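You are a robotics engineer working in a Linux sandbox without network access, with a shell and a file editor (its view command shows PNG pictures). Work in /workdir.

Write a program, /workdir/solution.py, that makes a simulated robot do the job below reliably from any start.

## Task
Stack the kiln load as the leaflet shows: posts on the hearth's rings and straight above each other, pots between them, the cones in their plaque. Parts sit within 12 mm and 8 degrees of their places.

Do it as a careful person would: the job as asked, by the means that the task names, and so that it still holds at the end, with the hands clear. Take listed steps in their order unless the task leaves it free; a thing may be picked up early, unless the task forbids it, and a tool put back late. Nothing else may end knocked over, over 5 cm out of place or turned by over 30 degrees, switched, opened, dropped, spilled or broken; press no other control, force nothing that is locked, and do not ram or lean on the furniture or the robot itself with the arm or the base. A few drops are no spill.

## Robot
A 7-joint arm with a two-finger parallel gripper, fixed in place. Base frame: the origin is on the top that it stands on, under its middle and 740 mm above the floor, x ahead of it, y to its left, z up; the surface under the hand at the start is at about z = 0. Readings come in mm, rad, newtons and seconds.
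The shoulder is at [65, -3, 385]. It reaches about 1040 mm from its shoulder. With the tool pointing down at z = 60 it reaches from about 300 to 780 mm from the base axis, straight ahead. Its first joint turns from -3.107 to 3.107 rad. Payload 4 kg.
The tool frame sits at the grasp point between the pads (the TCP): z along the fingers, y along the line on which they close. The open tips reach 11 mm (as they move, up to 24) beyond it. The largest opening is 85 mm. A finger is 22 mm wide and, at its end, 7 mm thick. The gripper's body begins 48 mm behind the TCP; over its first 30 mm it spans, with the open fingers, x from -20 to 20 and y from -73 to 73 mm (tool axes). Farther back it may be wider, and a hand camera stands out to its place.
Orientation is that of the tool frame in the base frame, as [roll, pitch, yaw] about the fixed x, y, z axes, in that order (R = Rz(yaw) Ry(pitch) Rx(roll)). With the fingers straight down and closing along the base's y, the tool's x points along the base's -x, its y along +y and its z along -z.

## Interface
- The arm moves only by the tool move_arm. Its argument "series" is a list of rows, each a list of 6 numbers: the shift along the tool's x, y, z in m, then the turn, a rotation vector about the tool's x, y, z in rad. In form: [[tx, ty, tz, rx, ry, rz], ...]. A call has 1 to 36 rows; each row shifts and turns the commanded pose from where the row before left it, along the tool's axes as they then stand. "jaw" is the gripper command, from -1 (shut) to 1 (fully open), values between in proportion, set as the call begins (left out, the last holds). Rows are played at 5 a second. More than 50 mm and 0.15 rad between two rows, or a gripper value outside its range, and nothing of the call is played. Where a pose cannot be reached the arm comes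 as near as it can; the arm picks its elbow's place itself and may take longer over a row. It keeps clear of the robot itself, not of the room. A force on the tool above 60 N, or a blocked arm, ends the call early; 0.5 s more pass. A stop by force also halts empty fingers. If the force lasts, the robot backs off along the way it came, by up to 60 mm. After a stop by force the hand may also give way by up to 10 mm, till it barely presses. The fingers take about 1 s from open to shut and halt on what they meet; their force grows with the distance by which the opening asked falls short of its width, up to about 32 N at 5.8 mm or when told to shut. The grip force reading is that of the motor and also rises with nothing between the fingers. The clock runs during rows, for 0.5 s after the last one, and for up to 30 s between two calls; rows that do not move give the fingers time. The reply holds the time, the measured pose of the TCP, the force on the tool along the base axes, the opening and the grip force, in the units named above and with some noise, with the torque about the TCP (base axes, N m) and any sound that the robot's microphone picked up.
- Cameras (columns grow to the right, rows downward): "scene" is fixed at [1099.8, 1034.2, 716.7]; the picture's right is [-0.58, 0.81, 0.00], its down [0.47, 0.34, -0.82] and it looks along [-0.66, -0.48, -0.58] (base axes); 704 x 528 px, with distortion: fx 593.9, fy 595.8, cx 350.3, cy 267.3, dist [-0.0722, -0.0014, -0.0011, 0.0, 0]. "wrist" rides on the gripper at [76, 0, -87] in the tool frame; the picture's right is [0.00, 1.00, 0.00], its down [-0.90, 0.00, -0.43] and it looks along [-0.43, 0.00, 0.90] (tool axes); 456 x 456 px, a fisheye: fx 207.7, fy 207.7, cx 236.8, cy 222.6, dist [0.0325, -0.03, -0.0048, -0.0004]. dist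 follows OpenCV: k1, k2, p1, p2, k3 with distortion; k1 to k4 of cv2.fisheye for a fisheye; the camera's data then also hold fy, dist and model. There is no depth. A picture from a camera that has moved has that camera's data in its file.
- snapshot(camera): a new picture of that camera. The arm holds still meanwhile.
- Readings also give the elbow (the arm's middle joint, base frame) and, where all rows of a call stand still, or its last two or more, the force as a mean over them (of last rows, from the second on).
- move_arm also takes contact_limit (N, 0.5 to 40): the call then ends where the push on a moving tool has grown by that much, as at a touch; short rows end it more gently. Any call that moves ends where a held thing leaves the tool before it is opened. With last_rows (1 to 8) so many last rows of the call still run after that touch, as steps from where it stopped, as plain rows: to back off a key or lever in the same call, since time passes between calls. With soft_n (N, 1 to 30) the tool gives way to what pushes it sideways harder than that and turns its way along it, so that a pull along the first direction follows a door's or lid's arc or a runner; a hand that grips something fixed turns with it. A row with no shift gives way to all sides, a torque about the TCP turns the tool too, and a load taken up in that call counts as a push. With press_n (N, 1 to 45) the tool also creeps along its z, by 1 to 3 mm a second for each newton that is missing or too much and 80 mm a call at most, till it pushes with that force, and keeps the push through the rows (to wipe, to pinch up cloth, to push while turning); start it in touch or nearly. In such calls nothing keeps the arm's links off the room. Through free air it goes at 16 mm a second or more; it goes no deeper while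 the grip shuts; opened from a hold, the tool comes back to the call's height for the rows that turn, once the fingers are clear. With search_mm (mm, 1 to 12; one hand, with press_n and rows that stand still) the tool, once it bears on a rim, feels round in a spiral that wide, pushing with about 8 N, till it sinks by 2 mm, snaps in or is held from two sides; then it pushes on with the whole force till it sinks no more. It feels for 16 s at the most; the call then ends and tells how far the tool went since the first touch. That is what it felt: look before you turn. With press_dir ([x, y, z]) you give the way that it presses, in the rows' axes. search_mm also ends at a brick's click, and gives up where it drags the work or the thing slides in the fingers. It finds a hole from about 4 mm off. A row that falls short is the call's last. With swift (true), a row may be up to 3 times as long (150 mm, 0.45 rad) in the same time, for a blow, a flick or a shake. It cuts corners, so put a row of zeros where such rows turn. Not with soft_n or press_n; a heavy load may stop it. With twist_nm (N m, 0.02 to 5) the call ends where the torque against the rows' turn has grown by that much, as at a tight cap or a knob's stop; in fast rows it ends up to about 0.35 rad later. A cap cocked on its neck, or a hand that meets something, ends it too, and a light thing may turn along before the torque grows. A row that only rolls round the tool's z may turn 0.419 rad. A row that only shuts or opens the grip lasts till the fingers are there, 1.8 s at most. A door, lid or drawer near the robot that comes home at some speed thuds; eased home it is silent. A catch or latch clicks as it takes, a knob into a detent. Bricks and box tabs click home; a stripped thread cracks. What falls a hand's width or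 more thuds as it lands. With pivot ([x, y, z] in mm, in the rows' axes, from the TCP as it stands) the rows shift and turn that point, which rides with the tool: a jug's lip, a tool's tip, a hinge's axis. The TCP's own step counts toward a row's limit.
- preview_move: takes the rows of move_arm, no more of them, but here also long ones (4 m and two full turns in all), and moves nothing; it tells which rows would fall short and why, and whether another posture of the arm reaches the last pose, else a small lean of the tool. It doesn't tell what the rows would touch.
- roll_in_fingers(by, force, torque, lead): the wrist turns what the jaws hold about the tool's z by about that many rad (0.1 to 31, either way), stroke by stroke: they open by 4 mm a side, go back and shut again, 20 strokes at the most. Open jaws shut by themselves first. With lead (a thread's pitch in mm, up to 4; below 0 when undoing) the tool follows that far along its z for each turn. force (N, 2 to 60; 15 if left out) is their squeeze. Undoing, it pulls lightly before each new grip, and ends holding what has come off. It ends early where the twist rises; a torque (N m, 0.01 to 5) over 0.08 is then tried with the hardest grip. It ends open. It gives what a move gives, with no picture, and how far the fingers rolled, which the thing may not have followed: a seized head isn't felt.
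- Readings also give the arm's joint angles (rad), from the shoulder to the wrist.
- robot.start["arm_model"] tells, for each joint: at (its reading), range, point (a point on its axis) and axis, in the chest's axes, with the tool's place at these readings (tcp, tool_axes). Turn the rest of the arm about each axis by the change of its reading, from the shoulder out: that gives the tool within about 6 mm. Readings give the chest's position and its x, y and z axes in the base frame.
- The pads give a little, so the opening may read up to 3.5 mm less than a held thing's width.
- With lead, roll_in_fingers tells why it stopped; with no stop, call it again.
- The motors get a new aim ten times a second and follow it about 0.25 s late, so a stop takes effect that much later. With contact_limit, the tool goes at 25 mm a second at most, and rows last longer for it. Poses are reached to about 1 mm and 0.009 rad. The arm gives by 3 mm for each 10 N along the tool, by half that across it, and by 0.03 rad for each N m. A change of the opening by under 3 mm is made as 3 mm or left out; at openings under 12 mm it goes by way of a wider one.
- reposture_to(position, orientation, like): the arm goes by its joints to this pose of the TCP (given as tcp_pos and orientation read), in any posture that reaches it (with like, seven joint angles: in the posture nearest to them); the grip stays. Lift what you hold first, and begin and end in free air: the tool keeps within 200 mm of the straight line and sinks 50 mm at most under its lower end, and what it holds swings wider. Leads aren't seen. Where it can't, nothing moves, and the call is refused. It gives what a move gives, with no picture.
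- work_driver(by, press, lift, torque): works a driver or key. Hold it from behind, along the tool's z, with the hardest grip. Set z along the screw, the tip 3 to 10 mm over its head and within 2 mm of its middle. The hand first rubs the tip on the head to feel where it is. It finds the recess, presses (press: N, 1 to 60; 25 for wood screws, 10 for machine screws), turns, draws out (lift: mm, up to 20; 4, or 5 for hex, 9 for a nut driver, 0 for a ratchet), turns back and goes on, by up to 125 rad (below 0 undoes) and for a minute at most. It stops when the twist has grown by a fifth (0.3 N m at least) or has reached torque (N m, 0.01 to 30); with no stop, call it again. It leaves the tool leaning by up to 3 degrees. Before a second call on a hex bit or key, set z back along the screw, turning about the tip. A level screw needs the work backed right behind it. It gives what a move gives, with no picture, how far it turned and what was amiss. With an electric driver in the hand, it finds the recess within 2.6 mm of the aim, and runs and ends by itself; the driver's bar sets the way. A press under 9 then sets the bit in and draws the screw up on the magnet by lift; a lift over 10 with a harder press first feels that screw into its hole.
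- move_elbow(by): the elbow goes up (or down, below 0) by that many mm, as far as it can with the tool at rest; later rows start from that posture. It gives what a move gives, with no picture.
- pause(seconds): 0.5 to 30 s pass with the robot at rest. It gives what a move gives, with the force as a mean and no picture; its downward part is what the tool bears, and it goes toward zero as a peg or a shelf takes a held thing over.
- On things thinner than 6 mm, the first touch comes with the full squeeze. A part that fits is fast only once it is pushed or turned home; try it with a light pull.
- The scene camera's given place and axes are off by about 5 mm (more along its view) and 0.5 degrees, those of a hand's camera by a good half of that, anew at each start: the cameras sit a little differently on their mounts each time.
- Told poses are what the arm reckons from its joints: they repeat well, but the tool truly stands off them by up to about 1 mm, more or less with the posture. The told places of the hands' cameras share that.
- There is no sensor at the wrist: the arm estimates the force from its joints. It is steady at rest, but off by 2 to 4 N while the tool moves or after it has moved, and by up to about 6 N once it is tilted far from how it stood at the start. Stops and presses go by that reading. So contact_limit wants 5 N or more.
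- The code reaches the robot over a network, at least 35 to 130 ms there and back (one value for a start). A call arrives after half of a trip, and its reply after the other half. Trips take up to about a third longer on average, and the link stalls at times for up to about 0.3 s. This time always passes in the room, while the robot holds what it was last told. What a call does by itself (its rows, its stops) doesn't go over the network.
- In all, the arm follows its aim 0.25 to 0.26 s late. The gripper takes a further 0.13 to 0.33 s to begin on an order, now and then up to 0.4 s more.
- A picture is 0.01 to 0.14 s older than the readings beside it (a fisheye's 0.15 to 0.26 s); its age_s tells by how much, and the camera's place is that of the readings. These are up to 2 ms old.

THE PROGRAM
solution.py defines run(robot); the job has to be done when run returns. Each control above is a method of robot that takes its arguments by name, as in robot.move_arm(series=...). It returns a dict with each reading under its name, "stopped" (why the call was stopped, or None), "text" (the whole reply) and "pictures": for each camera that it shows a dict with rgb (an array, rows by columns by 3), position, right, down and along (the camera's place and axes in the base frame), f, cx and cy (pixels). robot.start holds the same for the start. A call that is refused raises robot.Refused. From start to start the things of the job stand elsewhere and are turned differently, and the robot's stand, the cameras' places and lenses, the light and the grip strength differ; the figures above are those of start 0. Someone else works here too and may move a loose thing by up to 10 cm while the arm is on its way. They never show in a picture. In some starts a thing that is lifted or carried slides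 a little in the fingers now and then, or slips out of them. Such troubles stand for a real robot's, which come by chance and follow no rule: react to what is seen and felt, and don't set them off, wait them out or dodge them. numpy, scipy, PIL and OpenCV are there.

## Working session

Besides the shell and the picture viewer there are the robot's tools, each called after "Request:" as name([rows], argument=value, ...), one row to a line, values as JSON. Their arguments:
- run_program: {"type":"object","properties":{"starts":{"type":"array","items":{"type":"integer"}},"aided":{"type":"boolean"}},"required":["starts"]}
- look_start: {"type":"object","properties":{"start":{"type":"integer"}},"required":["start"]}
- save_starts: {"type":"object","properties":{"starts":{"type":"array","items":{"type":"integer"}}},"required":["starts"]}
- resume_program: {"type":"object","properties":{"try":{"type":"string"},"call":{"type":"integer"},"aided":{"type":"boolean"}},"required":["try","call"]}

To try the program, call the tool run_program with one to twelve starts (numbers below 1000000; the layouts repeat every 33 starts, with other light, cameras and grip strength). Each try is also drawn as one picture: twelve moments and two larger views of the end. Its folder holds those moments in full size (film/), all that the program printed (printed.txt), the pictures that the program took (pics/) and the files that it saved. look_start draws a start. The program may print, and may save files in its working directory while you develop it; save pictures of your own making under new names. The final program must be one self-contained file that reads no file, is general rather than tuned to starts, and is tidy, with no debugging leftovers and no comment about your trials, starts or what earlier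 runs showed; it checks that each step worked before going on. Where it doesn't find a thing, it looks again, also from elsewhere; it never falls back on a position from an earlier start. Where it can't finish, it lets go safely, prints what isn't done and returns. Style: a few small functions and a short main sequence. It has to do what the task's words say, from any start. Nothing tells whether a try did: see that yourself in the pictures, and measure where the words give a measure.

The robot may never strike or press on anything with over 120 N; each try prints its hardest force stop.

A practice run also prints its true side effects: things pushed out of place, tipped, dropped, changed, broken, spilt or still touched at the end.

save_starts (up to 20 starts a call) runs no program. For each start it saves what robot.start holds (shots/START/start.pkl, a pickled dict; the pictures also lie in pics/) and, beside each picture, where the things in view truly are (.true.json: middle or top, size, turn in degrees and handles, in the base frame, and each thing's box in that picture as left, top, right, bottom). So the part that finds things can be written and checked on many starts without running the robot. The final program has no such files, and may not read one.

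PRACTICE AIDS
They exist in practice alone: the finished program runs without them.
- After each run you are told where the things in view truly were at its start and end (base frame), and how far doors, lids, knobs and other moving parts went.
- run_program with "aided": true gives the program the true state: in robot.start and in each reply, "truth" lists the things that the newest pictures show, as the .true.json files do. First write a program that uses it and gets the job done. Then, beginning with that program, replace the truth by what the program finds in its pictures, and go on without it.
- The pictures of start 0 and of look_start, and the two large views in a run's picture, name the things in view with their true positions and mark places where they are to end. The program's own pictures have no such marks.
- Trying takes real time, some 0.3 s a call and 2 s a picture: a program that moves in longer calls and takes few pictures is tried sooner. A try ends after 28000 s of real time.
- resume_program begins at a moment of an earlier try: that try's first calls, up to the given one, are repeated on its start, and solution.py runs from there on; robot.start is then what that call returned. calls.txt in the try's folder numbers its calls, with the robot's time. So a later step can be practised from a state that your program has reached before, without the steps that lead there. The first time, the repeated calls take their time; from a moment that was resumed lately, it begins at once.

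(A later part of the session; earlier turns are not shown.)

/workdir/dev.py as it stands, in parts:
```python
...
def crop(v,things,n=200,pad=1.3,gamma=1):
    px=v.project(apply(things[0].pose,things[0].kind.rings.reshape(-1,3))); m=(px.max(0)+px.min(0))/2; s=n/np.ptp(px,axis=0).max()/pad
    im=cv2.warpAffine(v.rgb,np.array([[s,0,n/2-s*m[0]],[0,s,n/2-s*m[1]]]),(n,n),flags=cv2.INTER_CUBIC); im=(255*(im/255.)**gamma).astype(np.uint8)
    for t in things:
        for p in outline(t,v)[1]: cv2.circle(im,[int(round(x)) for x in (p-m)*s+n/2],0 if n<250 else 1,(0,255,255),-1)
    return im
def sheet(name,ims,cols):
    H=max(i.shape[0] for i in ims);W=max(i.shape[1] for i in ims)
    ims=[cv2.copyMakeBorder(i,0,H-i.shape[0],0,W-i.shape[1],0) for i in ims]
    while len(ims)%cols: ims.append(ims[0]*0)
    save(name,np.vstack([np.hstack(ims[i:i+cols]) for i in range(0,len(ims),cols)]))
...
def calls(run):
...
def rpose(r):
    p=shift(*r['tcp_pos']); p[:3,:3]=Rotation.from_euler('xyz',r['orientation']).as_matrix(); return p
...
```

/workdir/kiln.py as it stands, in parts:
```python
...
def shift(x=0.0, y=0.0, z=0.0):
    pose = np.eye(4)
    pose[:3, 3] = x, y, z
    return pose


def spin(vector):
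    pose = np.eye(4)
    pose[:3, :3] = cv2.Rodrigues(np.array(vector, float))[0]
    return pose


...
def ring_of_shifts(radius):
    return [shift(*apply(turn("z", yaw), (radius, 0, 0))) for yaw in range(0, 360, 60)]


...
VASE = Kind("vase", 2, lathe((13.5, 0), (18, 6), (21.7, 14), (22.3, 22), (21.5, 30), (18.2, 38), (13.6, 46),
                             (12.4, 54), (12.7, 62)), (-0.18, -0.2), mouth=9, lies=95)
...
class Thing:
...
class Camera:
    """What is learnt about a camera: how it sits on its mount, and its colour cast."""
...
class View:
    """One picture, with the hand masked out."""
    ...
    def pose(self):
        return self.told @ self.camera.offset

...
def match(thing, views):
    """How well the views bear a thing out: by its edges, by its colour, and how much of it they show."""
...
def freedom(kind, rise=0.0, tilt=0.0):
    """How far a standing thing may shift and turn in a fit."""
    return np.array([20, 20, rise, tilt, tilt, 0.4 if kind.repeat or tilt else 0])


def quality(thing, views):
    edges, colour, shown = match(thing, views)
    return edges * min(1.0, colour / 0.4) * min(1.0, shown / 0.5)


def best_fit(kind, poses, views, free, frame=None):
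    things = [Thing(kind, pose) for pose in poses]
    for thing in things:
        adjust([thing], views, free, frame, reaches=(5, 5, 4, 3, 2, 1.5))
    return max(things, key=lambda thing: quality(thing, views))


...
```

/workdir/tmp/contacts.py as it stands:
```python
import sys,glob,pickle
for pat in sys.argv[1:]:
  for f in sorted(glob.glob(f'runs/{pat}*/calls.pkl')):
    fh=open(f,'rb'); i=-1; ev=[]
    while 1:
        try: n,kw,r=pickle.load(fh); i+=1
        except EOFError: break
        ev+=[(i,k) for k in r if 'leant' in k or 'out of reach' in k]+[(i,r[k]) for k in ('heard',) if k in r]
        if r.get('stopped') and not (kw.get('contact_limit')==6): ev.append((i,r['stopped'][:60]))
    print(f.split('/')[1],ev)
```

```bash
cd /workdir && python tmp/contacts.py 033 && grep -H -E "calibrated|TROUBLE|GAP|REFUSED" runs/033_*/log.txt | cut -c1-170; ls runs/033_start2050 runs/033_start2050/film
```

```text
033_start2041 []
033_start2047 []
033_start2048 []
033_start2049 []
033_start2050 []
033_start2051 []
033_start2052 []
033_start2053 []
033_start2054 []
033_start2055 []
033_start2056 [(319, 'stopped in row 4: the held thing left the tool; the commande')]
033_start2057 []
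runs/033_start2041/log.txt:calibrated [449.17 399.98  12.  ] [0.89 0.96 4.69]
runs/033_start2041/log.txt:   GAP 1.8 shelf with short post call 172
runs/033_start2041/log.txt:   GAP 1.8 shelf with short post call 190
runs/033_start2041/log.txt:   GAP 0.2 shelf with short post call 208
runs/033_start2041/log.txt:   GAP -3.2 shelf with dish call 226
runs/033_start2041/log.txt:   GAP -3.4 shelf with dish call 245
runs/033_start2041/log.txt:   GAP -3.3 shelf with dish call 263
runs/033_start2041/log.txt:   GAP -7.2 shelf with plaque call 344
runs/033_start2041/log.txt:   GAP -8.5 plaque with yellow cone call 362
runs/033_start2041/log.txt:   GAP -8.5 plaque with orange cone call 380
runs/033_start2041/log.txt:   GAP -8.5 plaque with purple cone call 398
runs/033_start2047/log.txt:calibrated [449.15 400.24  12.  ] [0.88 0.88 4.58]
runs/033_start2047/log.txt:TROUBLE the cup is not where it was 99
runs/033_start2047/log.txt:   GAP 1.8 shelf with short post call 194
runs/033_start2047/log.txt:   GAP 1.8 shelf with short post call 212
runs/033_start2047/log.txt:   GAP 0.2 shelf with short post call 230
runs/033_start2047/log.txt:   GAP -3.4 shelf with dish call 248
runs/033_start2047/log.txt:   GAP -0.8 shelf with dish call 268
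runs/033_start2047/log.txt:   GAP -3.1 shelf with dish call 287
runs/033_start2047/log.txt:   GAP -7.2 shelf with plaque call 368
runs/033_start2047/log.txt:   GAP -8.5 plaque with yellow cone call 386
runs/033_start2047/log.txt:   GAP -8.5 plaque with orange cone call 404
runs/033_start2047/log.txt:   GAP -8.5 plaque with purple cone call 422
runs/033_start2048/log.txt:calibrated [450.79 399.17  12.  ] [0.89 0.77 4.73]
runs/033_start2048/log.txt:   GAP 1.8 shelf with short post call 166
runs/033_start2048/log.txt:   GAP 1.8 shelf with short post call 184
runs/033_start2048/log.txt:   GAP 0.2 shelf with short post call 202
runs/033_start2048/log.txt:   GAP -3.1 shelf with dish call 220
runs/033_start2048/log.txt:   GAP -0.9 shelf with dish call 240
runs/033_start2048/log.txt:   GAP -0.7 shelf with dish call 261
runs/033_start2048/log.txt:   GAP -7.2 shelf with plaque call 342
runs/033_start2048/log.txt:   GAP -8.5 plaque with yellow cone call 360
runs/033_start2048/log.txt:   GAP -8.5 plaque with orange cone call 378
runs/033_start2048/log.txt:   GAP -8.5 plaque with purple cone call 396
runs/033_start2049/log.txt:calibrated [350.37 400.34  12.  ] [0.92 0.79 4.55]
runs/033_start2049/log.txt:   GAP 1.8 shelf with short post call 168
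runs/033_start2049/log.txt:   GAP 0.2 shelf with short post call 186
runs/033_start2049/log.txt:   GAP 0.2 shelf with short post call 204
runs/033_start2049/log.txt:   GAP -3.2 shelf with dish call 222
runs/033_start2049/log.txt:   GAP -3.1 shelf with dish call 240
runs/033_start2049/log.txt:   GAP -3.1 shelf with dish call 258
runs/033_start2049/log.txt:   GAP -7.2 shelf with plaque call 342
runs/033_start2049/log.txt:   GAP -8.5 plaque with yellow cone call 360
runs/033_start2049/log.txt:   GAP -8.5 plaque with orange cone call 378
runs/033_start2049/log.txt:   GAP -8.5 plaque with purple cone call 396
runs/033_start2050/log.txt:calibrated [450.   299.43  12.  ] [0.9  0.71 4.63]
runs/033_start2050/log.txt:TROUBLE the cup is not where it was 100
runs/033_start2050/log.txt:   GAP 1.8 shelf with short post call 195
runs/033_start2050/log.txt:   GAP 0.2 shelf with short post call 213
runs/033_start2050/log.txt:   GAP -0.6 shelf with short post call 231
runs/033_start2050/log.txt:   GAP -3.3 shelf with dish call 249
runs/033_start2050/log.txt:   GAP -4.7 shelf with dish call 268
runs/033_start2050/log.txt:   GAP -4.9 shelf with dish call 286
runs/033_start2050/log.txt:   GAP -7.2 shelf with plaque call 367
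runs/033_start2050/log.txt:   GAP -8.5 plaque with yellow cone call 385
runs/033_start2050/log.txt:   GAP -8.5 plaque with orange cone call 403
runs/033_start2050/log.txt:   GAP -8.5 plaque with purple cone call 421
runs/033_start2051/log.txt:calibrated [449.96 401.05  12.  ] [0.9  0.93 4.59]
runs/033_start2051/log.txt:   GAP 1.8 shelf with short post call 166
runs/033_start2051/log.txt:   GAP 1.8 shelf with short post call 184
runs/033_start2051/log.txt:   GAP 0.2 shelf with short post call 202
runs/033_start2051/log.txt:   GAP -3.1 shelf with dish call 220
runs/033_start2051/log.txt:   GAP -3.4 shelf with dish call 238
runs/033_start2051/log.txt:   GAP -0.7 shelf with dish call 260
runs/033_start2051/log.txt:   GAP -7.2 shelf with plaque call 341
runs/033_start2051/log.txt:   GAP -8.5 plaque with yellow cone call 359
runs/033_start2051/log.txt:   GAP -8.5 plaque with orange cone call 378
runs/033_start2051/log.txt:   GAP -8.5 plaque with purple cone call 396
runs/033_start2052/log.txt:calibrated [450.15 402.34  12.  ] [0.82 0.71 4.72]
runs/033_start2052/log.txt:   GAP 1.8 shelf with short post call 166
runs/033_start2052/log.txt:   GAP 1.8 shelf with short post call 184
runs/033_start2052/log.txt:   GAP 0.2 shelf with short post call 202
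runs/033_start2052/log.txt:   GAP -3.4 shelf with dish call 220
runs/033_start2052/log.txt:TROUBLE the dish is not where it was 230
runs/033_start2052/log.txt:   GAP -4.7 shelf with dish call 262
runs/033_start2052/log.txt:   GAP -3.1 shelf with dish call 280
runs/033_start2052/log.txt:   GAP 1.5 dish with shelf call 319
runs/033_start2052/log.txt:   GAP 1.5 dish with shelf call 320
runs/033_start2052/log.txt:   GAP -7.2 shelf with plaque call 391
runs/033_start2052/log.txt:   GAP -8.5 plaque with yellow cone call 409
runs/033_start2052/log.txt:   GAP -8.5 plaque with orange cone call 427
runs/033_start2052/log.txt:   GAP -8.5 plaque with purple cone call 445
runs/033_start2053/log.txt:calibrated [449.37 399.9   12.  ] [0.91 0.74 4.66]
runs/033_start2053/log.txt:   GAP 1.8 shelf with short post call 166
runs/033_start2053/log.txt:   GAP 1.8 shelf with short post call 184
runs/033_start2053/log.txt:   GAP 0.2 shelf with short post call 202
runs/033_start2053/log.txt:   GAP -3.4 shelf with dish call 220
runs/033_start2053/log.txt:   GAP -3.1 shelf with dish call 238
runs/033_start2053/log.txt:   GAP -3.2 shelf with dish call 256
runs/033_start2053/log.txt:   GAP -7.2 shelf with plaque call 337
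runs/033_start2053/log.txt:   GAP -8.5 plaque with yellow cone call 355
runs/033_start2053/log.txt:   GAP -8.5 plaque with orange cone call 373
runs/033_start2053/log.txt:   GAP -8.5 plaque with purple cone call 391
runs/033_start2054/log.txt:calibrated [449.77 400.22  12.  ] [0.87 0.68 4.65]
runs/033_start2054/log.txt:   GAP 1.8 shelf with short post call 165
runs/033_start2054/log.txt:   GAP 1.8 shelf with short post call 183
runs/033_start2054/log.txt:   GAP 0.2 shelf with short post call 201
runs/033_start2054/log.txt:   GAP -3.1 shelf with dish call 219
runs/033_start2054/log.txt:   GAP -3.1 shelf with dish call 237
runs/033_start2054/log.txt:   GAP -4.7 shelf with dish call 255
runs/033_start2054/log.txt:TROUBLE the fingers missed the vase 333
runs/033_start2054/log.txt:   GAP -7.2 shelf with plaque call 383
runs/033_start2054/log.txt:   GAP -8.5 plaque with yellow cone call 401
runs/033_start2054/log.txt:   GAP -8.5 plaque with orange cone call 419
runs/033_start2054/log.txt:   GAP -8.5 plaque with purple cone call 437
runs/033_start2055/log.txt:calibrated [450.51 400.74  12.  ] [0.86 0.85 4.6 ]
runs/033_start2055/log.txt:   GAP 1.8 shelf with short post call 166
runs/033_start2055/log.txt:TROUBLE the short post is not where it was 176
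runs/033_start2055/log.txt:   GAP 1.8 shelf with short post call 208
runs/033_start2055/log.txt:   GAP 0.2 shelf with short post call 226
runs/033_start2055/log.txt:   GAP -3.1 shelf with dish call 244
runs/033_start2055/log.txt:   GAP -3.1 shelf with dish call 262
runs/033_start2055/log.txt:   GAP -3.2 shelf with dish call 280
runs/033_start2055/log.txt:   GAP -7.2 shelf with plaque call 361
runs/033_start2055/log.txt:   GAP -8.5 plaque with yellow cone call 379
runs/033_start2055/log.txt:   GAP -8.5 plaque with orange cone call 397
runs/033_start2055/log.txt:   GAP -8.5 plaque with purple cone call 415
runs/033_start2056/log.txt:calibrated [449.95 400.39  12.  ] [0.89 0.78 4.63]
runs/033_start2056/log.txt:   GAP 1.8 shelf with short post call 169
runs/033_start2056/log.txt:   GAP 1.8 shelf with short post call 187
runs/033_start2056/log.txt:   GAP 0.2 shelf with short post call 205
runs/033_start2056/log.txt:   GAP -3.4 shelf with dish call 223
runs/033_start2056/log.txt:   GAP -3.2 shelf with dish call 241
runs/033_start2056/log.txt:   GAP -4.7 shelf with dish call 259
runs/033_start2056/log.txt:TROUBLE stopped in row 4: the held thing left the tool; the commanded pose is now the measured one 319
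runs/033_start2056/log.txt:   GAP -7.2 shelf with plaque call 396
runs/033_start2056/log.txt:   GAP -8.5 plaque with yellow cone call 414
runs/033_start2056/log.txt:   GAP -8.5 plaque with yellow cone call 416
runs/033_start2056/log.txt:   GAP -8.5 plaque with orange cone call 434
runs/033_start2056/log.txt:   GAP -8.5 plaque with purple cone call 452
runs/033_start2057/log.txt:calibrated [451.34 399.51  12.  ] [0.9  0.81 4.7 ]
runs/033_start2057/log.txt:   GAP 1.8 shelf with short post call 167
runs/033_start2057/log.txt:   GAP 1.8 shelf with short post call 185
runs/033_start2057/log.txt:TROUBLE the short post is not where it was 195
runs/033_start2057/log.txt:   GAP 1.8 shelf with short post call 227
runs/033_start2057/log.txt:   GAP -3.4 shelf with dish call 245
runs/033_start2057/log.txt:   GAP -0.7 shelf with dish call 263
runs/033_start2057/log.txt:   GAP -4.8 shelf with dish call 282
runs/033_start2057/log.txt:   GAP -7.2 shelf with plaque call 364
runs/033_start2057/log.txt:   GAP -8.5 plaque with yellow cone call 382
runs/033_start2057/log.txt:   GAP -8.5 plaque with orange cone call 400
runs/033_start2057/log.txt:   GAP -8.5 plaque with purple cone call 418
runs/033_start2050:
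calls.pkl
calls.txt
film
film.png
log.txt
pics
printed.txt
solution.py

runs/033_start2050/film:
00_0s.png
01_24s.png
02_86s.png
03_110s.png
04_141s.png
05_180s.png
06_263s.png
07_325s.png
08_401s.png
09_496s.png
10_683s.png
11_790s.png
```

View /workdir/runs/033_start2050/film.png

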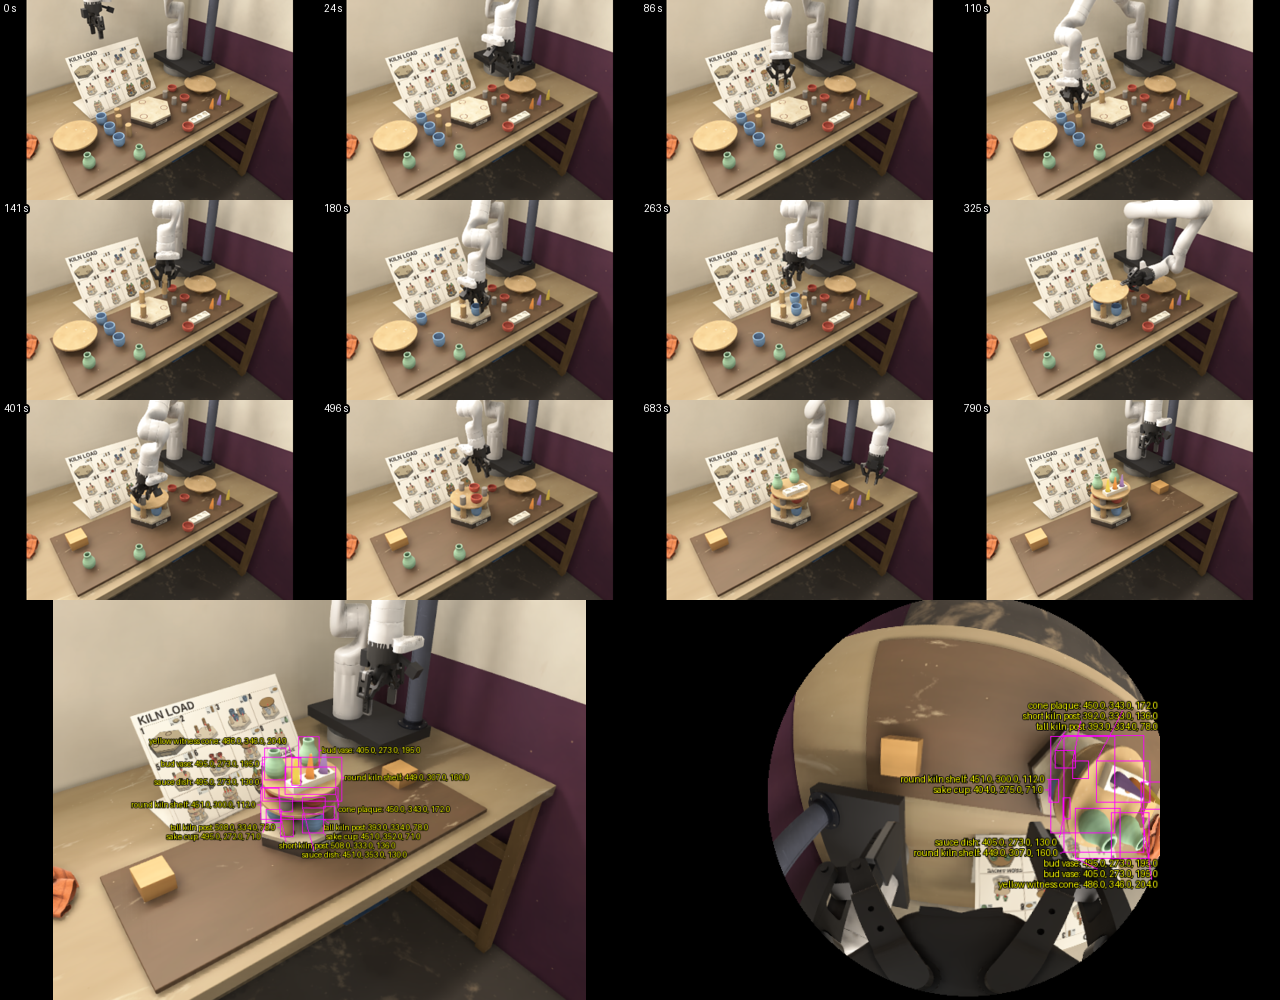

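```bash
cd /workdir && awk '/STEP shelf/{c++} c==2' runs/033_start2050/log.txt | grep -v guess | head -24 | cut -c1-190; echo ...; grep -B16 -A3 TROUBLE runs/033_start2054/log.txt | grep -v guess | cut -c1-190; echo ...; grep -B12 -A60 TROUBLE runs/033_start2056/log.txt | grep -v -E "guess|picture" | head -50 | cut -c1-190
```

```text
STEP shelf [449.6  299.37 156.  ] 0 1 1
   options 300 [236, 241, 242]
   from shelf [100.   279.26  52.  ] to [449.6  299.37 156.  ] tilt 62 86 width 8
   picture 294 t 535.8
   refit shelf [-0.79  2.14  0.  ] 0.0 [0.63 0.84 0.88] [ 99.21 281.4   52.  ]
   picture 297 t 538.8
   grip 21.1 29.9 [-0.6, -0.3, 3.6] [ 0.01  2.51 -1.45]
   lifted 8.0 [-2.05, 1.0, -2.27]
   touch [ 0.32  0.25 -4.14] [-3.4, 1.7, 4.0] False 8.0
   picture 316 t 582.4
   refit shelf [-1.25  5.51  0.  ] 0.0 [0.93 0.62 1.  ] [448.35 304.87 156.  ]
STEP vase [494.05 271.79 164.  ] 0 2 2
   options 2707 [2, 3, 3]
   from vase [634.09 494.99  12.  ] to [494.05 271.79 164.  ] tilt 15 15 width 25
   picture 320 t 589.1
   refit vase [0.66 0.66 0.  ] 0.0 [0.97 0.88 1.  ] [634.75 495.66  12.  ]
   picture 323 t 592.0
   refit vase [0.31 0.08 0.  ] 0.0 [0.96 0.92 1.  ] [635.06 495.74  12.  ]
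   grip 25.9 30.0 [-1.4, 1.2, 1.0] [ 0.29  0.07 -0.74]
   lifted 25.9 [-0.12, 1.48, 0.62]
   touch [ 0.08 -0.29  0.79] [-0.3, 2.1, 3.4] True 25.9
   picture 334 t 613.9
   refit vase [ 0.26 -0.33  0.  ] 0.0 [0.96 0.78 1.  ] [494.31 271.46 164.  ]
STEP vase [405.05 271.94 164.  ] 0 1 1
...
   options 0 []
   options 0 []
   options 0 []
   options 0 []
   options 0 []
   options 0 []
   options 0 []
   options 0 []
   options 0 []
   options 0 []
   options 29 [261, 266, 288]
   from vase [407.13 372.57 226.  ] to [269.15 307.23  36.13] tilt 60 29 width 25
   picture 325 t 613.2
   picture 327 t 615.1
   picture 330 t 618.0
   grip 40.3 38.1 [0.0, -0.3, -0.1] [ 0.37 -0.01 -0.39]
TROUBLE the fingers missed the vase 333
   picture 338 t 633.5
   picture 342 t 640.5
   picture 346 t 648.1
...
   touch [ 0.14 -0.08  0.29] [2.0, 1.4, 1.7] True 25.6
   refit vase [0.54 1.2  0.  ] 0.0 [0.96 0.8  1.  ] [494.95 374.19 164.  ]
STEP vase [405.41 372.94 164.  ] 0 1 1
   options 644 [10, 10, 10]
   from vase [693.15 559.08  12.  ] to [405.41 372.94 164.  ] tilt 30 30 width 25
   refit vase [ 0.69 -0.37  0.  ] 0.0 [0.97 0.77 1.  ] [693.84 558.71  12.  ]
   refit vase [ 0.17 -0.32  0.  ] 0.0 [0.96 0.84 1.  ] [694.02 558.39  12.  ]
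   grip 25.9 33.2 [0.6, 1.2, -0.2] [ 0.22  0.13 -0.05]
   lifted 25.9 [1.96, 1.77, -3.01]
TROUBLE stopped in row 4: the held thing left the tool; the commanded pose is now the measured one 319
   refit shelf [-0.1   0.42  0.  ] 0.0 [0.77 0.81 3.  ] [452.9  399.65 156.  ]
   refit vase [-0.25  0.37  0.  ] 0.0 [0.89 0.61 2.94] [494.69 374.56 164.  ]
   found vase [625.22 572.88  36.45] 85 0.92
   found yellow cone [ 71.89 554.18  42.  ] 0 0.61
   found orange cone [174.94 540.14  42.  ] 0 0.66
   found purple cone [119.64 540.33  42.  ] 0 0.72
   found plaque [285.2  565.68  20.  ] 0 0.86
STEP vase [405.41 372.94 164.  ] 0 1 0
   options 0 []
   options 33 [35, 40, 41]
   from vase [655.43 566.45  33.76] to [449.77 570.47  12.  ] tilt 40 45 width 25
   refit vase [ 0.71  0.71 -0.64] 0.6 [0.93 0.85 2.  ] [656.14 567.16  33.13]
   grip 25.9 33.1 [2.3, 1.5, -2.1] [ 0.19 -0.24  0.34]
   lifted 25.9 [3.0, 1.24, -3.3]
   touch [ 0.28  0.16 -0.58] [4.5, 1.4, -1.2] True 25.9
   refit vase [2.51 0.39 0.  ] 0.0 [0.96 0.66 1.  ] [452.29 570.86  12.  ]
STEP vase [405.41 372.94 164.  ] 0 1 1
   options 2198 [0, 0, 1]
   from vase [452.29 570.86  12.  ] to [405.41 372.94 164.  ] tilt 0 0 width 25
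   refit vase [ 1.36 -0.02  0.  ] 0.0 [0.96 0.8  1.  ] [453.65 570.84  12.  ]
   refit vase [ 0.82 -0.41  0.  ] 0.0 [0.96 0.82 1.  ] [454.47 570.43  12.  ]
   grip 25.9 33.5 [-0.4, 0.6, 1.8] [ 0.08  0.36 -0.75]
   lifted 25.9 [0.42, -0.45, -1.73]
   touch [0.09 0.06 0.65] [0.4, -0.9, 4.0] True 25.9
   refit vase [0.43 0.48 0.  ] 0.0 [0.95 0.68 1.  ] [405.84 373.41 164.  ]
STEP plaque [449.86 443.47 164.  ] 0 1 1
   options 16 [140, 141, 145]
   from plaque [285.2  565.68  12.  ] to [449.86 443.47 164.  ] tilt 0 0 width 34
   refit plaque [ 0.56 -0.37  0.  ] 0.0 [0.94 0.76 1.  ] [285.76 565.3   12.  ]
   refit plaque [ 0.22 -0.04  0.  ] 0.1 [0.92 0.7  1.  ] [285.98 565.26  12.  ]
   grip 34.0 32.9 [-1.0, -0.2, 0.7] [ 0.17 -0.36 -0.71]
   lifted 34.0 [-0.39, -1.11, -2.1]
   GAP -7.2 shelf with plaque call 396
   touch [0.24 0.43 0.41] [-0.6, -1.5, 0.9] True 34.0
   refit plaque [-0.    0.48  0.  ] 0.1 [0.9  0.51 0.97] [449.86 443.94 164.  ]
STEP yellow cone [485.56 444.   174.  ] 0 1 1
   options 54 [159, 160, 161]
```

```bash
cd /workdir && awk '/STEP vase/{c++} c>=2' runs/033_start2054/log.txt | grep -v -E "guess|options 0" | head -34 | cut -c1-190; grep -h "refit" runs/0{24,25,27,30,32,33}_*/log.txt | awk '{for(i=1;i<=NF;i++) if ($i ~ /^1[0-9][0-9]\.[0-9]$/ && $(i+1) ~ /^\[/) print}' | cut -c1-150 | head -20
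```

```text
STEP vase [405.05 372.8  164.  ] 0 1 1
   options 694 [10, 10, 10]
   from vase [683.52 560.88  12.  ] to [405.05 372.8  164.  ] tilt 30 30 width 25
   picture 307 t 572.9
   refit vase [0.89 0.73 0.  ] 0.0 [0.93 0.48 1.  ] [684.41 561.61  12.  ]
   picture 310 t 575.9
   refit vase [0.42 0.05 0.  ] 0.0 [0.94 0.83 1.  ] [684.83 561.67  12.  ]
   grip 25.5 45.1 [-2.1, -0.7, 0.9] [ 0.12 -0.02 -0.22]
   lifted 25.5 [-2.53, -0.46, -2.44]
   touch [0.43 0.65 0.75] [-0.1, 0.5, 1.6] True 25.5
   picture 321 t 598.4
   refit vase [ 2.07 -0.24 62.  ] 180.0 [0.81 0.53 0.93] [407.13 372.57 226.  ]
STEP vase [405.05 372.8  164.  ] 1 1 0
   options 29 [261, 266, 288]
   from vase [407.13 372.57 226.  ] to [269.15 307.23  36.13] tilt 60 29 width 25
   picture 325 t 613.2
   picture 327 t 615.1
   picture 330 t 618.0
   grip 40.3 38.1 [0.0, -0.3, -0.1] [ 0.37 -0.01 -0.39]
TROUBLE the fingers missed the vase 333
   picture 338 t 633.5
   picture 342 t 640.5
   picture 346 t 648.1
   picture 350 t 652.6
   refit shelf [-0.15  0.25  0.  ] 0.0 [0.73 0.56 2.95] [447.84 399.76 156.  ]
   refit vase [-0.97  1.56  0.  ] 0.0 [0.81 0.66 2.93] [493.82 373.92 164.  ]
   found vase [404.81 383.47 195.  ] 0 0.86
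   found yellow cone [ 65.16 540.15  42.  ] 0 0.6
   found orange cone [165.82 535.16  42.  ] 0 0.68
   found purple cone [119.62 540.62  42.  ] 0 0.69
   found plaque [285.54 574.86  20.  ] 0 0.83
STEP vase [405.05 372.8  164.  ] 1 1 1
   options 5237 [0, 1, 1]
   from vase [404.81 383.47 164.  ] to [405.05 372.8  164.  ] tilt 0 0 width 25
   refit vase [ 2.07 -0.24 62.  ] 180.0 [0.81 0.53 0.93] [407.13 372.57 226.  ]
```

```bash
cd /workdir && cat > tmp/v2054.py <<'EOF'
import warnings; warnings.filterwarnings('ignore')
from dev import *
import kiln; kiln.say=lambda *a:0
run='033_start2054'
print([l for l in open(f'runs/{run}/log.txt') if l.startswith('hearth')])
cs=calls(run); cam=Camera()
import re
l=[l for l in open(f'runs/{run}/log.txt') if l.startswith('hearth')][0]
n=[float(x) for x in re.findall(r'-?\d+\.?\d*(?:e-?\d+)?',l)]
cam.offset=shift(*n[4:7])@spin(np.array(n[7:10])/1000); cam.cast=np.array(n[10:12])
def view(i):
    r=next(cs[j][2] for j in range(i,0,-1) if 'tcp_pos' in cs[j][2]); p=cs[i][2]['pictures']['wrist']; v=View(p,cam,rpose(r),r['gripper_width']); v.rgb=p['rgb']; return v
v=view(321); T=Thing(VASE,shift(405.05,372.8,164))
ims=[cv2.resize(v.rgb,(400,400)),crop(v,[T],400,1.8)]
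s=best_fit(VASE,[T.pose],[v],freedom(VASE)); print(s.pose[:3,3],match(s,[v]),quality(s,[v])); ims.append(crop(v,[s],400,1.8))
for st in ring_of_shifts(9):
    o=best_fit(VASE,[st@T.pose],[v],freedom(VASE)); print(o.pose[:3,3],match(o,[v]),quality(o,[v]))
f=best_fit(VASE,[s.pose@VASE.flip],[v],freedom(VASE)); print(f.pose[:3,3],match(f,[v]),quality(f,[v])); ims.append(crop(v,[f],400,1.8))
ims+=[cv2.resize(view(i).rgb,(400,400)) for i in (325,330)]
sheet('a',ims,3)
EOF
python tmp/v2054.py 2>&1 || PYTHONPATH=. python tmp/v2054.py
```

```text
['hearth [449.59 400.24  12.  ] -0.07767547799616563 camera [ 2.04  3.39 -4.14] [ 0.84 -2.08  0.12] [-0.02 -0.06]\n']
[406.02 373.51 164.  ] (np.float64(0.9513753245057494), np.float64(0.2730156468621469), np.float64(1.0)) 0.6493508740715551
[413.35 373.18 164.  ] (np.float64(0.4125736252457111), np.float64(0.37889415530595394), np.float64(0.9195402298850575)) 0.3908043380974723
[410.45 381.05 164.  ] (np.float64(0.30071844765027045), np.float64(0.41590819678135504), np.float64(0.9540229885057471)) 0.30071844765027045
[399.52 380.78 164.  ] (np.float64(0.23770459062583846), np.float64(0.4310607610724223), np.float64(1.0)) 0.23770459062583846
[395.59 371.91 164.  ] (np.float64(0.26211199535652935), np.float64(0.43254415556739095), np.float64(0.9655172413793104)) 0.26211199535652935
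[399.12 364.22 164.  ] (np.float64(0.3060304232601997), np.float64(0.4220276846603006), np.float64(0.9655172413793104)) 0.3060304232601997
[409.42 365.16 164.  ] (np.float64(0.3892149826615531), np.float64(0.3580550903137141), np.float64(1.0)) 0.3484010144208326
[407.05 372.54 226.  ] (np.float64(0.8239241023876221), np.float64(0.5365061751700755), np.float64(0.9252336448598131)) 0.8239241023876221
```

View /workdir/tmp/a.png

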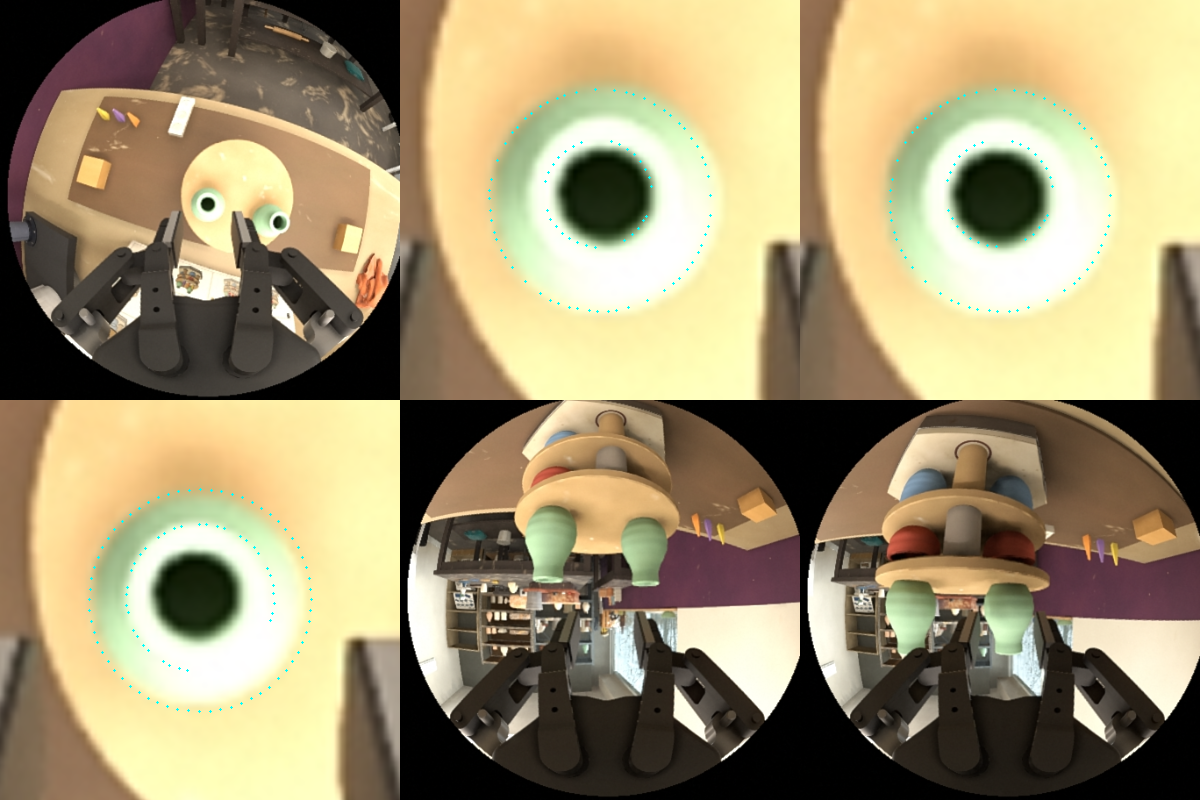

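```bash
cd /workdir && grep -v -E "picture|options 0" runs/026_start2016/log.txt | head -40 | cut -c1-170; echo; grep -n -E "refit cup|found cup|TROUBLE" runs/025_start2016/log.txt | head -30 | cut -c1-170; grep -H -E "found (cup|dish|vase) .*\] (1[0-9]|[2-9][0-9]|1[0-9][0-9]) " runs/0{25,27,30,32,33}_*/log.txt | cut -c1-120 | head -60; ls tmp/*.py
```

```text
   board [0.04 0.06 0.07 0.1  0.65 0.01] 0.796925823539434
      guess shelf standing [761.63 364.17  16.  ] 0 0.42
      guess shelf standing [762.59 318.96  16.  ] 0 0.3
      guess shelf standing [ -4.79 356.73  42.68] 16 0.41
      guess shelf standing [  1.59 380.29  56.  ] 0 0.93
      guess shelf standing [699.84 380.27  56.  ] 0 0.89
   found shelf [  1.59 380.29  56.  ] 0 0.93
   found shelf [699.84 380.27  56.  ] 0 0.89
      guess cup standing [729.73 266.18  23.  ] 0 0.77
      guess cup standing [171.15 560.06  35.82] 36 0.35
      guess cup standing [705.1  275.26  38.97] 34 0.53
      guess cup standing [305.87 374.7   71.  ] 0 0.94
      guess cup standing [351.21 453.21  71.  ] 0 0.96
   found cup [351.21 453.21  71.  ] 0 0.96
   found cup [305.87 374.7   71.  ] 0 0.94
   found cup [729.73 266.18  23.  ] 0 0.59
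      guess dish standing [282.71 589.36  26.  ] 0 0.94
      guess dish standing [111.92 327.06  26.  ] 0 0.94
      guess dish standing [138.05 407.53  26.  ] 0 0.96
   found dish [138.05 407.53  26.  ] 0 0.96
   found dish [111.92 327.06  26.  ] 0 0.94
   found dish [282.71 589.36  26.  ] 0 0.94
      guess vase standing [568.54 599.04  43.  ] 0 0.88
      guess vase standing [724.35 560.69  43.  ] 0 0.95
   found vase [724.35 560.69  43.  ] 0 0.95
   found vase [568.54 599.04  43.  ] 0 0.88
      guess yellow cone standing [-27.47 523.    42.  ] 0 0.72
   found yellow cone [-27.47 523.    42.  ] 0 0.72
      guess orange cone standing [ 75.94 539.81  42.  ] 0 0.69
   found orange cone [ 75.94 539.81  42.  ] 0 0.69
      guess purple cone standing [ 20.85 540.06  42.  ] 0 0.71
   found purple cone [ 20.85 540.06  42.  ] 0 0.7
      guess plaque standing [185.98 565.22  20.  ] 0 0.85
   found plaque [185.98 565.22  20.  ] 0 0.85
      guess tall post standing [196.4  405.11  42.  ] 0 0.4
      guess tall post standing [196.42 335.71  42.  ] 0 0.34
      guess tall post standing [174.85 556.1   42.  ] 0 0.32
      guess tall post standing [210.5  557.43  42.  ] 0 0.3
      guess tall post standing [409.08 434.44  78.  ] 0 0.8
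      guess tall post standing [294.08 434.26  78.  ] 0 0.8

13:   found cup [567.06 467.97  35.  ] 0 0.91
14:   found cup [563.18 326.    35.  ] 0 0.89
15:   found cup [626.7  251.33  22.23] 14 0.82
54:   found cup [567.1  468.26  35.  ] 0 0.91
55:   found cup [563.29 326.08  35.  ] 0 0.89
56:   found cup [623.17 253.78  23.  ] 0 0.84
127:   refit cup [ 0.25 -0.72  0.  ] 0.0 [0.97 0.96 1.  ] [567.35 467.54  12.  ]
129:   refit cup [ 0.01 -0.1   0.  ] 0.0 [0.97 0.93 1.  ] [567.37 467.44  12.  ]
134:   refit cup [ 0.11 -0.11  0.  ] 0.0 [0.96 0.96 1.  ] [350.39 452.99  48.  ]
139:   refit cup [-0.5  -1.02  0.  ] 0.0 [0.98 0.96 1.  ] [562.8  325.06  12.  ]
141:   refit cup [-0.16 -0.04  0.  ] 0.0 [0.97 0.96 1.  ] [562.64 325.03  12.  ]
146:   refit cup [0.17 0.31 0.  ] 0.0 [0.96 0.92 1.  ] [304.96 374.6   48.  ]
151:   refit cup [ 4.69 -3.55  0.  ] 0.0 [0.97 0.96 1.  ] [627.87 250.24   0.  ]
153:   refit cup [-0.02 -0.04  0.  ] 0.0 [0.97 0.95 1.  ] [627.84 250.2    0.  ]
156:TROUBLE stopped in row 4: the held thing left the tool; the commanded pose is now the measured one 119
161:   refit cup [0.29 0.3  0.  ] 0.0 [0.96 0.92 3.  ] [350.68 453.29  48.  ]
162:   refit cup [0.63 0.14 0.  ] 0.0 [0.95 0.91 3.4 ] [305.58 374.73  48.  ]
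176:   found cup [723.54 266.86  27.1 ] 91 0.58
207:   refit cup [2.28 0.02 2.8 ] 6.8 [0.25 0.84 2.  ] [703.97 274.02  30.47]
208:TROUBLE the cup is not where it was 145
213:   refit cup [-0.   0.1  0. ] 0.0 [0.96 0.91 3.  ] [350.68 453.39  48.  ]
214:   refit cup [0.04 0.04 0.  ] 0.0 [0.94 0.91 3.4 ] [305.63 374.78  48.  ]
230:   found cup [723.41 267.09  27.33] 91 0.58
261:   refit cup [ 1.86 -0.33  3.02] 5.3 [0.24 0.81 2.  ] [703.54 274.29  30.79]
262:TROUBLE the cup is not where it was 170
267:   refit cup [-0.05 -0.    0.  ] 0.0 [0.96 0.92 3.  ] [350.63 453.39  48.  ]
268:   refit cup [-0.11 -0.04  0.  ] 0.0 [0.95 0.91 3.39] [305.52 374.74  48.  ]
283:   found cup [722.28 267.45  27.78] 92 0.58
312:TROUBLE the arm fell short 193
315:TROUBLE no cup was found that can be brought to its place 196
runs/025_start2004/log.txt:   found dish [128.23 628.29  19.71] 29 0.85
runs/025_start2004/log.txt:   found dish [126.4  628.79  19.08] 29 0.84
runs/025_start2012/log.txt:   found dish [406.22 527.73  21.44] 32 0.83
runs/025_start2012/log.txt:   found dish [405.3  528.69  20.83] 32 0.86
runs/025_start2012/log.txt:   found dish [405.32 528.33  19.54] 35 0.88
runs/025_start2012/log.txt:   found dish [405.46 528.82  20.72] 32 0.87
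runs/025_start2013/log.txt:   found cup [741.1  251.45  21.18] 12 0.86
runs/025_start2014/log.txt:   found dish [126.82 625.73  19.06] 39 0.83
runs/025_start2014/log.txt:   found dish [125.85 625.86  19.87] 38 0.84
runs/025_start2014/log.txt:   found dish [126.33 625.93  20.48] 37 0.83
runs/025_start2015/log.txt:   found dish [183.49 275.19  20.9 ] 41 0.91
runs/025_start2015/log.txt:   found dish [133.81 625.91  19.92] 32 0.84
runs/025_start2015/log.txt:   found dish [183.09 274.53  21.29] 42 0.92
runs/025_start2015/log.txt:   found dish [132.44 626.22  19.59] 32 0.84
runs/025_start2016/log.txt:   found cup [626.7  251.33  22.23] 14 0.82
runs/025_start2016/log.txt:   found cup [723.54 266.86  27.1 ] 91 0.58
runs/025_start2016/log.txt:   found cup [723.41 267.09  27.33] 91 0.58
runs/025_start2016/log.txt:   found cup [722.28 267.45  27.78] 92 0.58
runs/025_start2018/log.txt:   found dish [169.02 275.19  19.58] 39 0.92
runs/025_start2018/log.txt:   found dish [168.68 274.74  20.3 ] 39 0.92
runs/025_start2018/log.txt:   found dish [168.65 275.37  21.72] 39 0.9
runs/025_start2018/log.txt:   found dish [168.63 275.79  21.75] 39 0.9
runs/025_start2020/log.txt:   found vase [599.09 588.91  35.8 ] 86 0.92
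runs/027_start2029/log.txt:   found dish [183.76 282.85  27.84] 65 0.68
runs/027_start2029/log.txt:   found dish [182.41 280.78  26.51] 65 0.74
runs/027_start2029/log.txt:   found dish [182.13 277.5   22.82] 46 0.81
runs/027_start2031/log.txt:   found dish [ 73.94 629.02  20.27] 27 0.8
runs/027_start2031/log.txt:   found dish [ 73.35 629.14  20.44] 28 0.8
runs/027_start2031/log.txt:   found dish [ 73.14 629.81  19.59] 26 0.8
runs/030_start1012/log.txt:   found dish [330.98 628.92  19.07] 29 0.87
runs/030_start1012/log.txt:   found dish [329.63 629.64  19.53] 29 0.88
runs/030_start1014/log.txt:   found dish [127.51 625.95  19.98] 29 0.83
runs/030_start1014/log.txt:   found dish [125.67 626.63  19.11] 30 0.84
runs/030_start2012/log.txt:   found dish [405.94 528.16  20.38] 34 0.84
runs/030_start2012/log.txt:   found dish [405.02 528.83  19.94] 34 0.85
runs/030_start2012/log.txt:   found dish [405.21 529.3   20.38] 32 0.87
runs/030_start2027/log.txt:   found dish [143.06 274.9   19.41] 37 0.85
runs/030_start2027/log.txt:   found dish [142.34 274.42  20.12] 37 0.86
runs/032_start2035/log.txt:   found dish [331.18 628.9   20.45] 28 0.88
runs/032_start2035/log.txt:   found dish [330.38 629.17  20.61] 28 0.88
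runs/032_start2035/log.txt:   found dish [846.88 621.55  31.38] 60 0.61
runs/032_start2037/log.txt:   found dish [127.6  628.91  17.2 ] 30 0.76
runs/032_start2037/log.txt:   found dish [126.08 627.14  19.23] 38 0.76
runs/032_start2038/log.txt:   found dish [142.57 625.64  20.18] 36 0.83
runs/032_start2038/log.txt:   found dish [141.43 626.04  20.08] 36 0.84
runs/032_start2043/log.txt:   found dish [183.86 276.67  17.63] 41 0.84
runs/032_start2043/log.txt:   found dish [183.3  275.97  19.42] 42 0.85
runs/032_start2045/log.txt:   found dish [405.81 527.8   20.2 ] 30 0.88
runs/032_start2045/log.txt:   found dish [405.1  528.04  20.9 ] 31 0.89
runs/033_start2047/log.txt:   found dish [126.75 626.22  17.98] 36 0.81
runs/033_start2047/log.txt:   found dish [125.97 626.17  20.03] 36 0.81
runs/033_start2047/log.txt:   found dish [125.49 626.    19.53] 37 0.84
runs/033_start2048/log.txt:   found dish [133.46 626.04  19.88] 32 0.84
runs/033_start2048/log.txt:   found dish [184.38 274.16  20.97] 41 0.77
runs/033_start2048/log.txt:   found dish [183.94 273.65  20.12] 41 0.88
runs/033_start2048/log.txt:   found dish [132.85 626.73  19.44] 32 0.85
runs/033_start2051/log.txt:   found dish [168.08 276.26  20.78] 39 0.92
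runs/033_start2051/log.txt:   found dish [167.36 275.83  20.66] 38 0.92
runs/033_start2056/log.txt:   found vase [625.22 572.88  36.45] 85 0.92
tmp/bundle.py
tmp/c1.py
tmp/calib.py
tmp/calib_all.py
tmp/calib_all2.py
tmp/col.py
tmp/conefind.py
tmp/conegrips.py
tmp/cones.py
tmp/contacts.py
tmp/d5.py
tmp/d6.py
tmp/d7.py
tmp/e.py
tmp/e1.py
tmp/e2.py
tmp/e3.py
tmp/ed.py
tmp/exp.py
tmp/exp_cone.py
tmp/final.py
tmp/front.py
tmp/held.py
tmp/hop.py
tmp/inverted.py
tmp/kiln_snapshot.py
tmp/kiln_v6.py
tmp/kiln_v7.py
tmp/kiln_v8.py
tmp/kin.py
tmp/layouts.py
tmp/lc2.py
tmp/leaf.py
tmp/looks.py
tmp/lying.py
tmp/lying2.py
tmp/lyingcone.py
tmp/margins.py
tmp/midrun.py
tmp/mkexp.py
tmp/mock.py
tmp/mont.py
tmp/moved.py
tmp/moves.py
tmp/natmoves.py
tmp/opening.py
tmp/q.py
tmp/q2.py
tmp/ranks.py
tmp/rec_drops.py
tmp/rec_drops2.py
tmp/rec_plain.py
tmp/rec_resume.py
tmp/restock.py
tmp/same.py
tmp/shapes.py
tmp/shapes2.py
tmp/sheet.py
tmp/shelves.py
tmp/slips.py
tmp/sp.py
tmp/startup.py
tmp/stats.py
tmp/stock.py
tmp/t1.py
tmp/t2.py
tmp/t3.py
tmp/t4.py
tmp/t5.py
tmp/t6.py
tmp/t7.py
tmp/t8.py
tmp/tilts.py
tmp/trace.py
tmp/v2054.py
```

```bash
cd /workdir && grep -v -E "picture|options 0|guess|found (shelf|dish|vase|tall|short|plaque|yel|ora|pur)" runs/026_start2016/log.txt | sed -n 2,34p | cut -c1-170; cat tmp/inverted.py | head -30; cat tmp/rec_resume.py | tail -30
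```

```text
   found cup [351.21 453.21  71.  ] 0 0.96
   found cup [305.87 374.7   71.  ] 0 0.94
   found cup [729.73 266.18  23.  ] 0 0.59
hearth [350.42 400.87  12.  ] 0.06317456023758102 camera [ 0.61 -2.02 -0.59] [ 0.18 -3.11  0.75] [-0.06  0.02]
   refit cup [-0.    0.01  0.  ] 0.0 [0.96 0.89 4.  ] [351.   453.36  48.  ]
   refit cup [-0.02  0.02  0.  ] 0.0 [0.94 0.89 4.35] [305.67 374.76  48.  ]
   refit tall post [0.01 0.03 0.  ] 0.0 [0.68 0.89 4.  ] [409.06 434.57  48.  ]
   refit tall post [-0.01  0.02  0.  ] 0.0 [0.8  0.94 4.  ] [293.83 434.3   48.  ]
   refit tall post [0.1  0.06 0.  ] 0.0 [0.66 0.94 5.  ] [351.62 333.9   48.  ]
   found cup [730.34 266.28  23.  ] 0 0.6
STEP cup [395.95 374.65  48.  ] 0 1 1
   options 400 [9, 9, 10]
   from cup [730.34 266.28   0.  ] to [395.95 374.65  48.  ] tilt 15 15 width 48
   refit cup [ 4.47 -3.78 46.  ] 180.0 [0.93 0.92 1.  ] [734.81 262.5   46.  ]
STEP cup [395.95 374.65  48.  ] 0 1 0
   options 2 [92, 92]
   from cup [734.81 262.5   46.  ] to [491.27 318.58  33.62] tilt 45 50 width 48
   refit cup [ 0.12 -1.64  1.26] 3.8 [0.92 0.88 2.  ] [734.93 260.87  47.26]
   grip 47.3 19.7 [0.7, -1.0, -0.5] [ 0.03  0.11 -0.29]
   lifted 47.3 [-0.59, 0.14, -1.66]
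   GAP 0.8 fixture with cup call 42
   touch [-0.09  1.06 -2.5 ] [-0.2, 0.8, 1.1] True 46.8
   refit cup [-2.04 -1.57 -1.01] 5.5 [0.95 0.83 1.  ] [489.23 317.01  32.61]
STEP cup [395.95 374.65  48.  ] 0 1 0
   options 25 [41, 56, 58]
   from cup [489.23 317.01  32.61] to [510.37 451.04  12.  ] tilt 21 60 width 48
   refit cup [ 1.64  0.75 -1.36] 2.8 [0.96 0.95 2.  ] [490.87 317.76  31.25]
   refit cup [-1.1  -0.16  0.02] 1.5 [0.95 0.94 1.  ] [489.77 317.59  31.27]
   grip 46.4 20.0 [0.3, 0.1, 2.0] [ 0.22 -0.33 -0.92]
   lifted 46.4 [0.43, 0.57, -1.56]
   touch [0.06 0.47 0.42] [-0.4, -0.6, 1.4] True 46.4
   refit cup [0.27 1.5  0.  ] 0.0 [0.97 0.96 1.  ] [510.63 452.54  12.  ]
STEP cup [395.95 374.65  48.  ] 0 1 1
import sys; sys.path.insert(0,'tmp')
from mock import *
rng=np.random.default_rng(int(sys.argv[1])); kiln.say=lambda *a:0; T0=time.time()
while time.time()-T0<float(sys.argv[2]):
    n=int(rng.choice(ALL)); H,things,fx=world(n); b=Bench(Mock(n)); b.hearth=H; b.board,*b.blocks=ware_board(H.pose); b.fixtures=[TABLE,*ROBOT_STAND,H,b.board,*b.blocks,fx[-1]]; b.load=kiln_load(H.pose)
    k=int(rng.choice([3,4,5,10,11,12])); place=b.load[k]; loose=list(things)
    for p in b.load[:k]:
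        c=[t for t in loose if t.kind is p.kind]; loose.remove(max(c,key=lambda t:norm(t.middle)) if p.kind is SHELF else c[rng.integers(len(c))])
    c=[t for t in loose if t.kind is place.kind]; t=c[rng.integers(len(c))]; b.things=[Thing(p.kind,p.pose) for p in b.load[:k]]+loose
    for _ in range(200):
        u=Thing(t.kind,tipped(t.kind,t.middle+[*rng.uniform(-50,50,2),0],0,180,b.board))
        gap=min(o.distance(u.corners).min() for o in b.scenery(t) if o is not TABLE and o is not b.board)
        if gap>3 and not H.under(u.middle) and b.board.distance(u.corners).min()>-.1: break
    else: continue
    t.pose=u.pose; goto(b.arm,H.pose@shift(210,10,260)@aim(45,15),load_balls(85),b.scenery()); t0=time.time(); out=[]; start=t.pose[:3,3].round()
    for step in range(12):
        try: m=choose_move(b,0)
        except Trouble: out.append('FAIL'); break
        direct=fills(Thing(m.thing.kind,m.goal),b.undone()[0])
        if not direct or m.thing is t: out.append(f"{m.thing.kind.name[:3]}{'*'*(m.thing is t)} L{lean(m.goal):.0f} t{180-lean(m.grasp):.0f}/{180-lean(m.release):.0f};")
        m.thing.pose=m.goal
        if (direct and m.thing is t): break
    print(n,k,t.kind.name,apply(inv(H.pose),start).round(),f'gap {gap:.0f} {time.time()-t0:.0f}s',*out,flush=True)


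_MODEL = {'at': [1.69943, 0.47176, -0.26093, 1.51111, 0.12706, 1.17513, 1.16047], 'range': [[-3.05433, 3.05433], [-2.19911, 2.19911], [-3.05433, 3.05433], [0.03491, 2.53073], [-3.05433, 3.05433], [-2.04204, 2.04204], [-3.05433, 3.05433]], 'point': [[60.0, 0.0, -128.3], [65.3, 0.7, 0.0], [59.4, 96.3, 187.4], [41.2, 188.9, 375.6], [-41.6, 363.0, 296.0], [-80.9, 452.5, 255.2], [-81.1, 452.4, 87.8]], 'axis': [[0.0, 0.0, 1.0], [-0.9917, -0.1283, 0.0], [0.0583, -0.4507, -0.8908], [-0.9287, -0.3518, 0.1172], [0.369, -0.8458, 0.3852], [-0.9166, -0.3998, 0.0003], [0.0003, -0.0001, 1.0]], 'slides': [False, False, False, False, False, False, False], 'tcp': [-81.1, 452.5, -54.3], 'tool_axes': [[-1.0, -0.0009, 0.0003], [-0.0009, 1.0, 0.0001], [-0.0003, 0.0001, -1.0]]}
_rinit = Recorder.__init__
def _rinit2(s, robot):
    class R:
        def __getattr__(_, n): return getattr(robot, n)
    r = R()
    pics = {**robot.snapshot(camera='scene')['pictures'], **robot.snapshot(camera='wrist')['pictures']}
    r.start = {'arm_model': _MODEL, 'chest position': [0.1, 0.1, 384.9], **robot.start, 'pictures': pics}
    _rinit(s, r)
Recorder.__init__ = _rinit2
```

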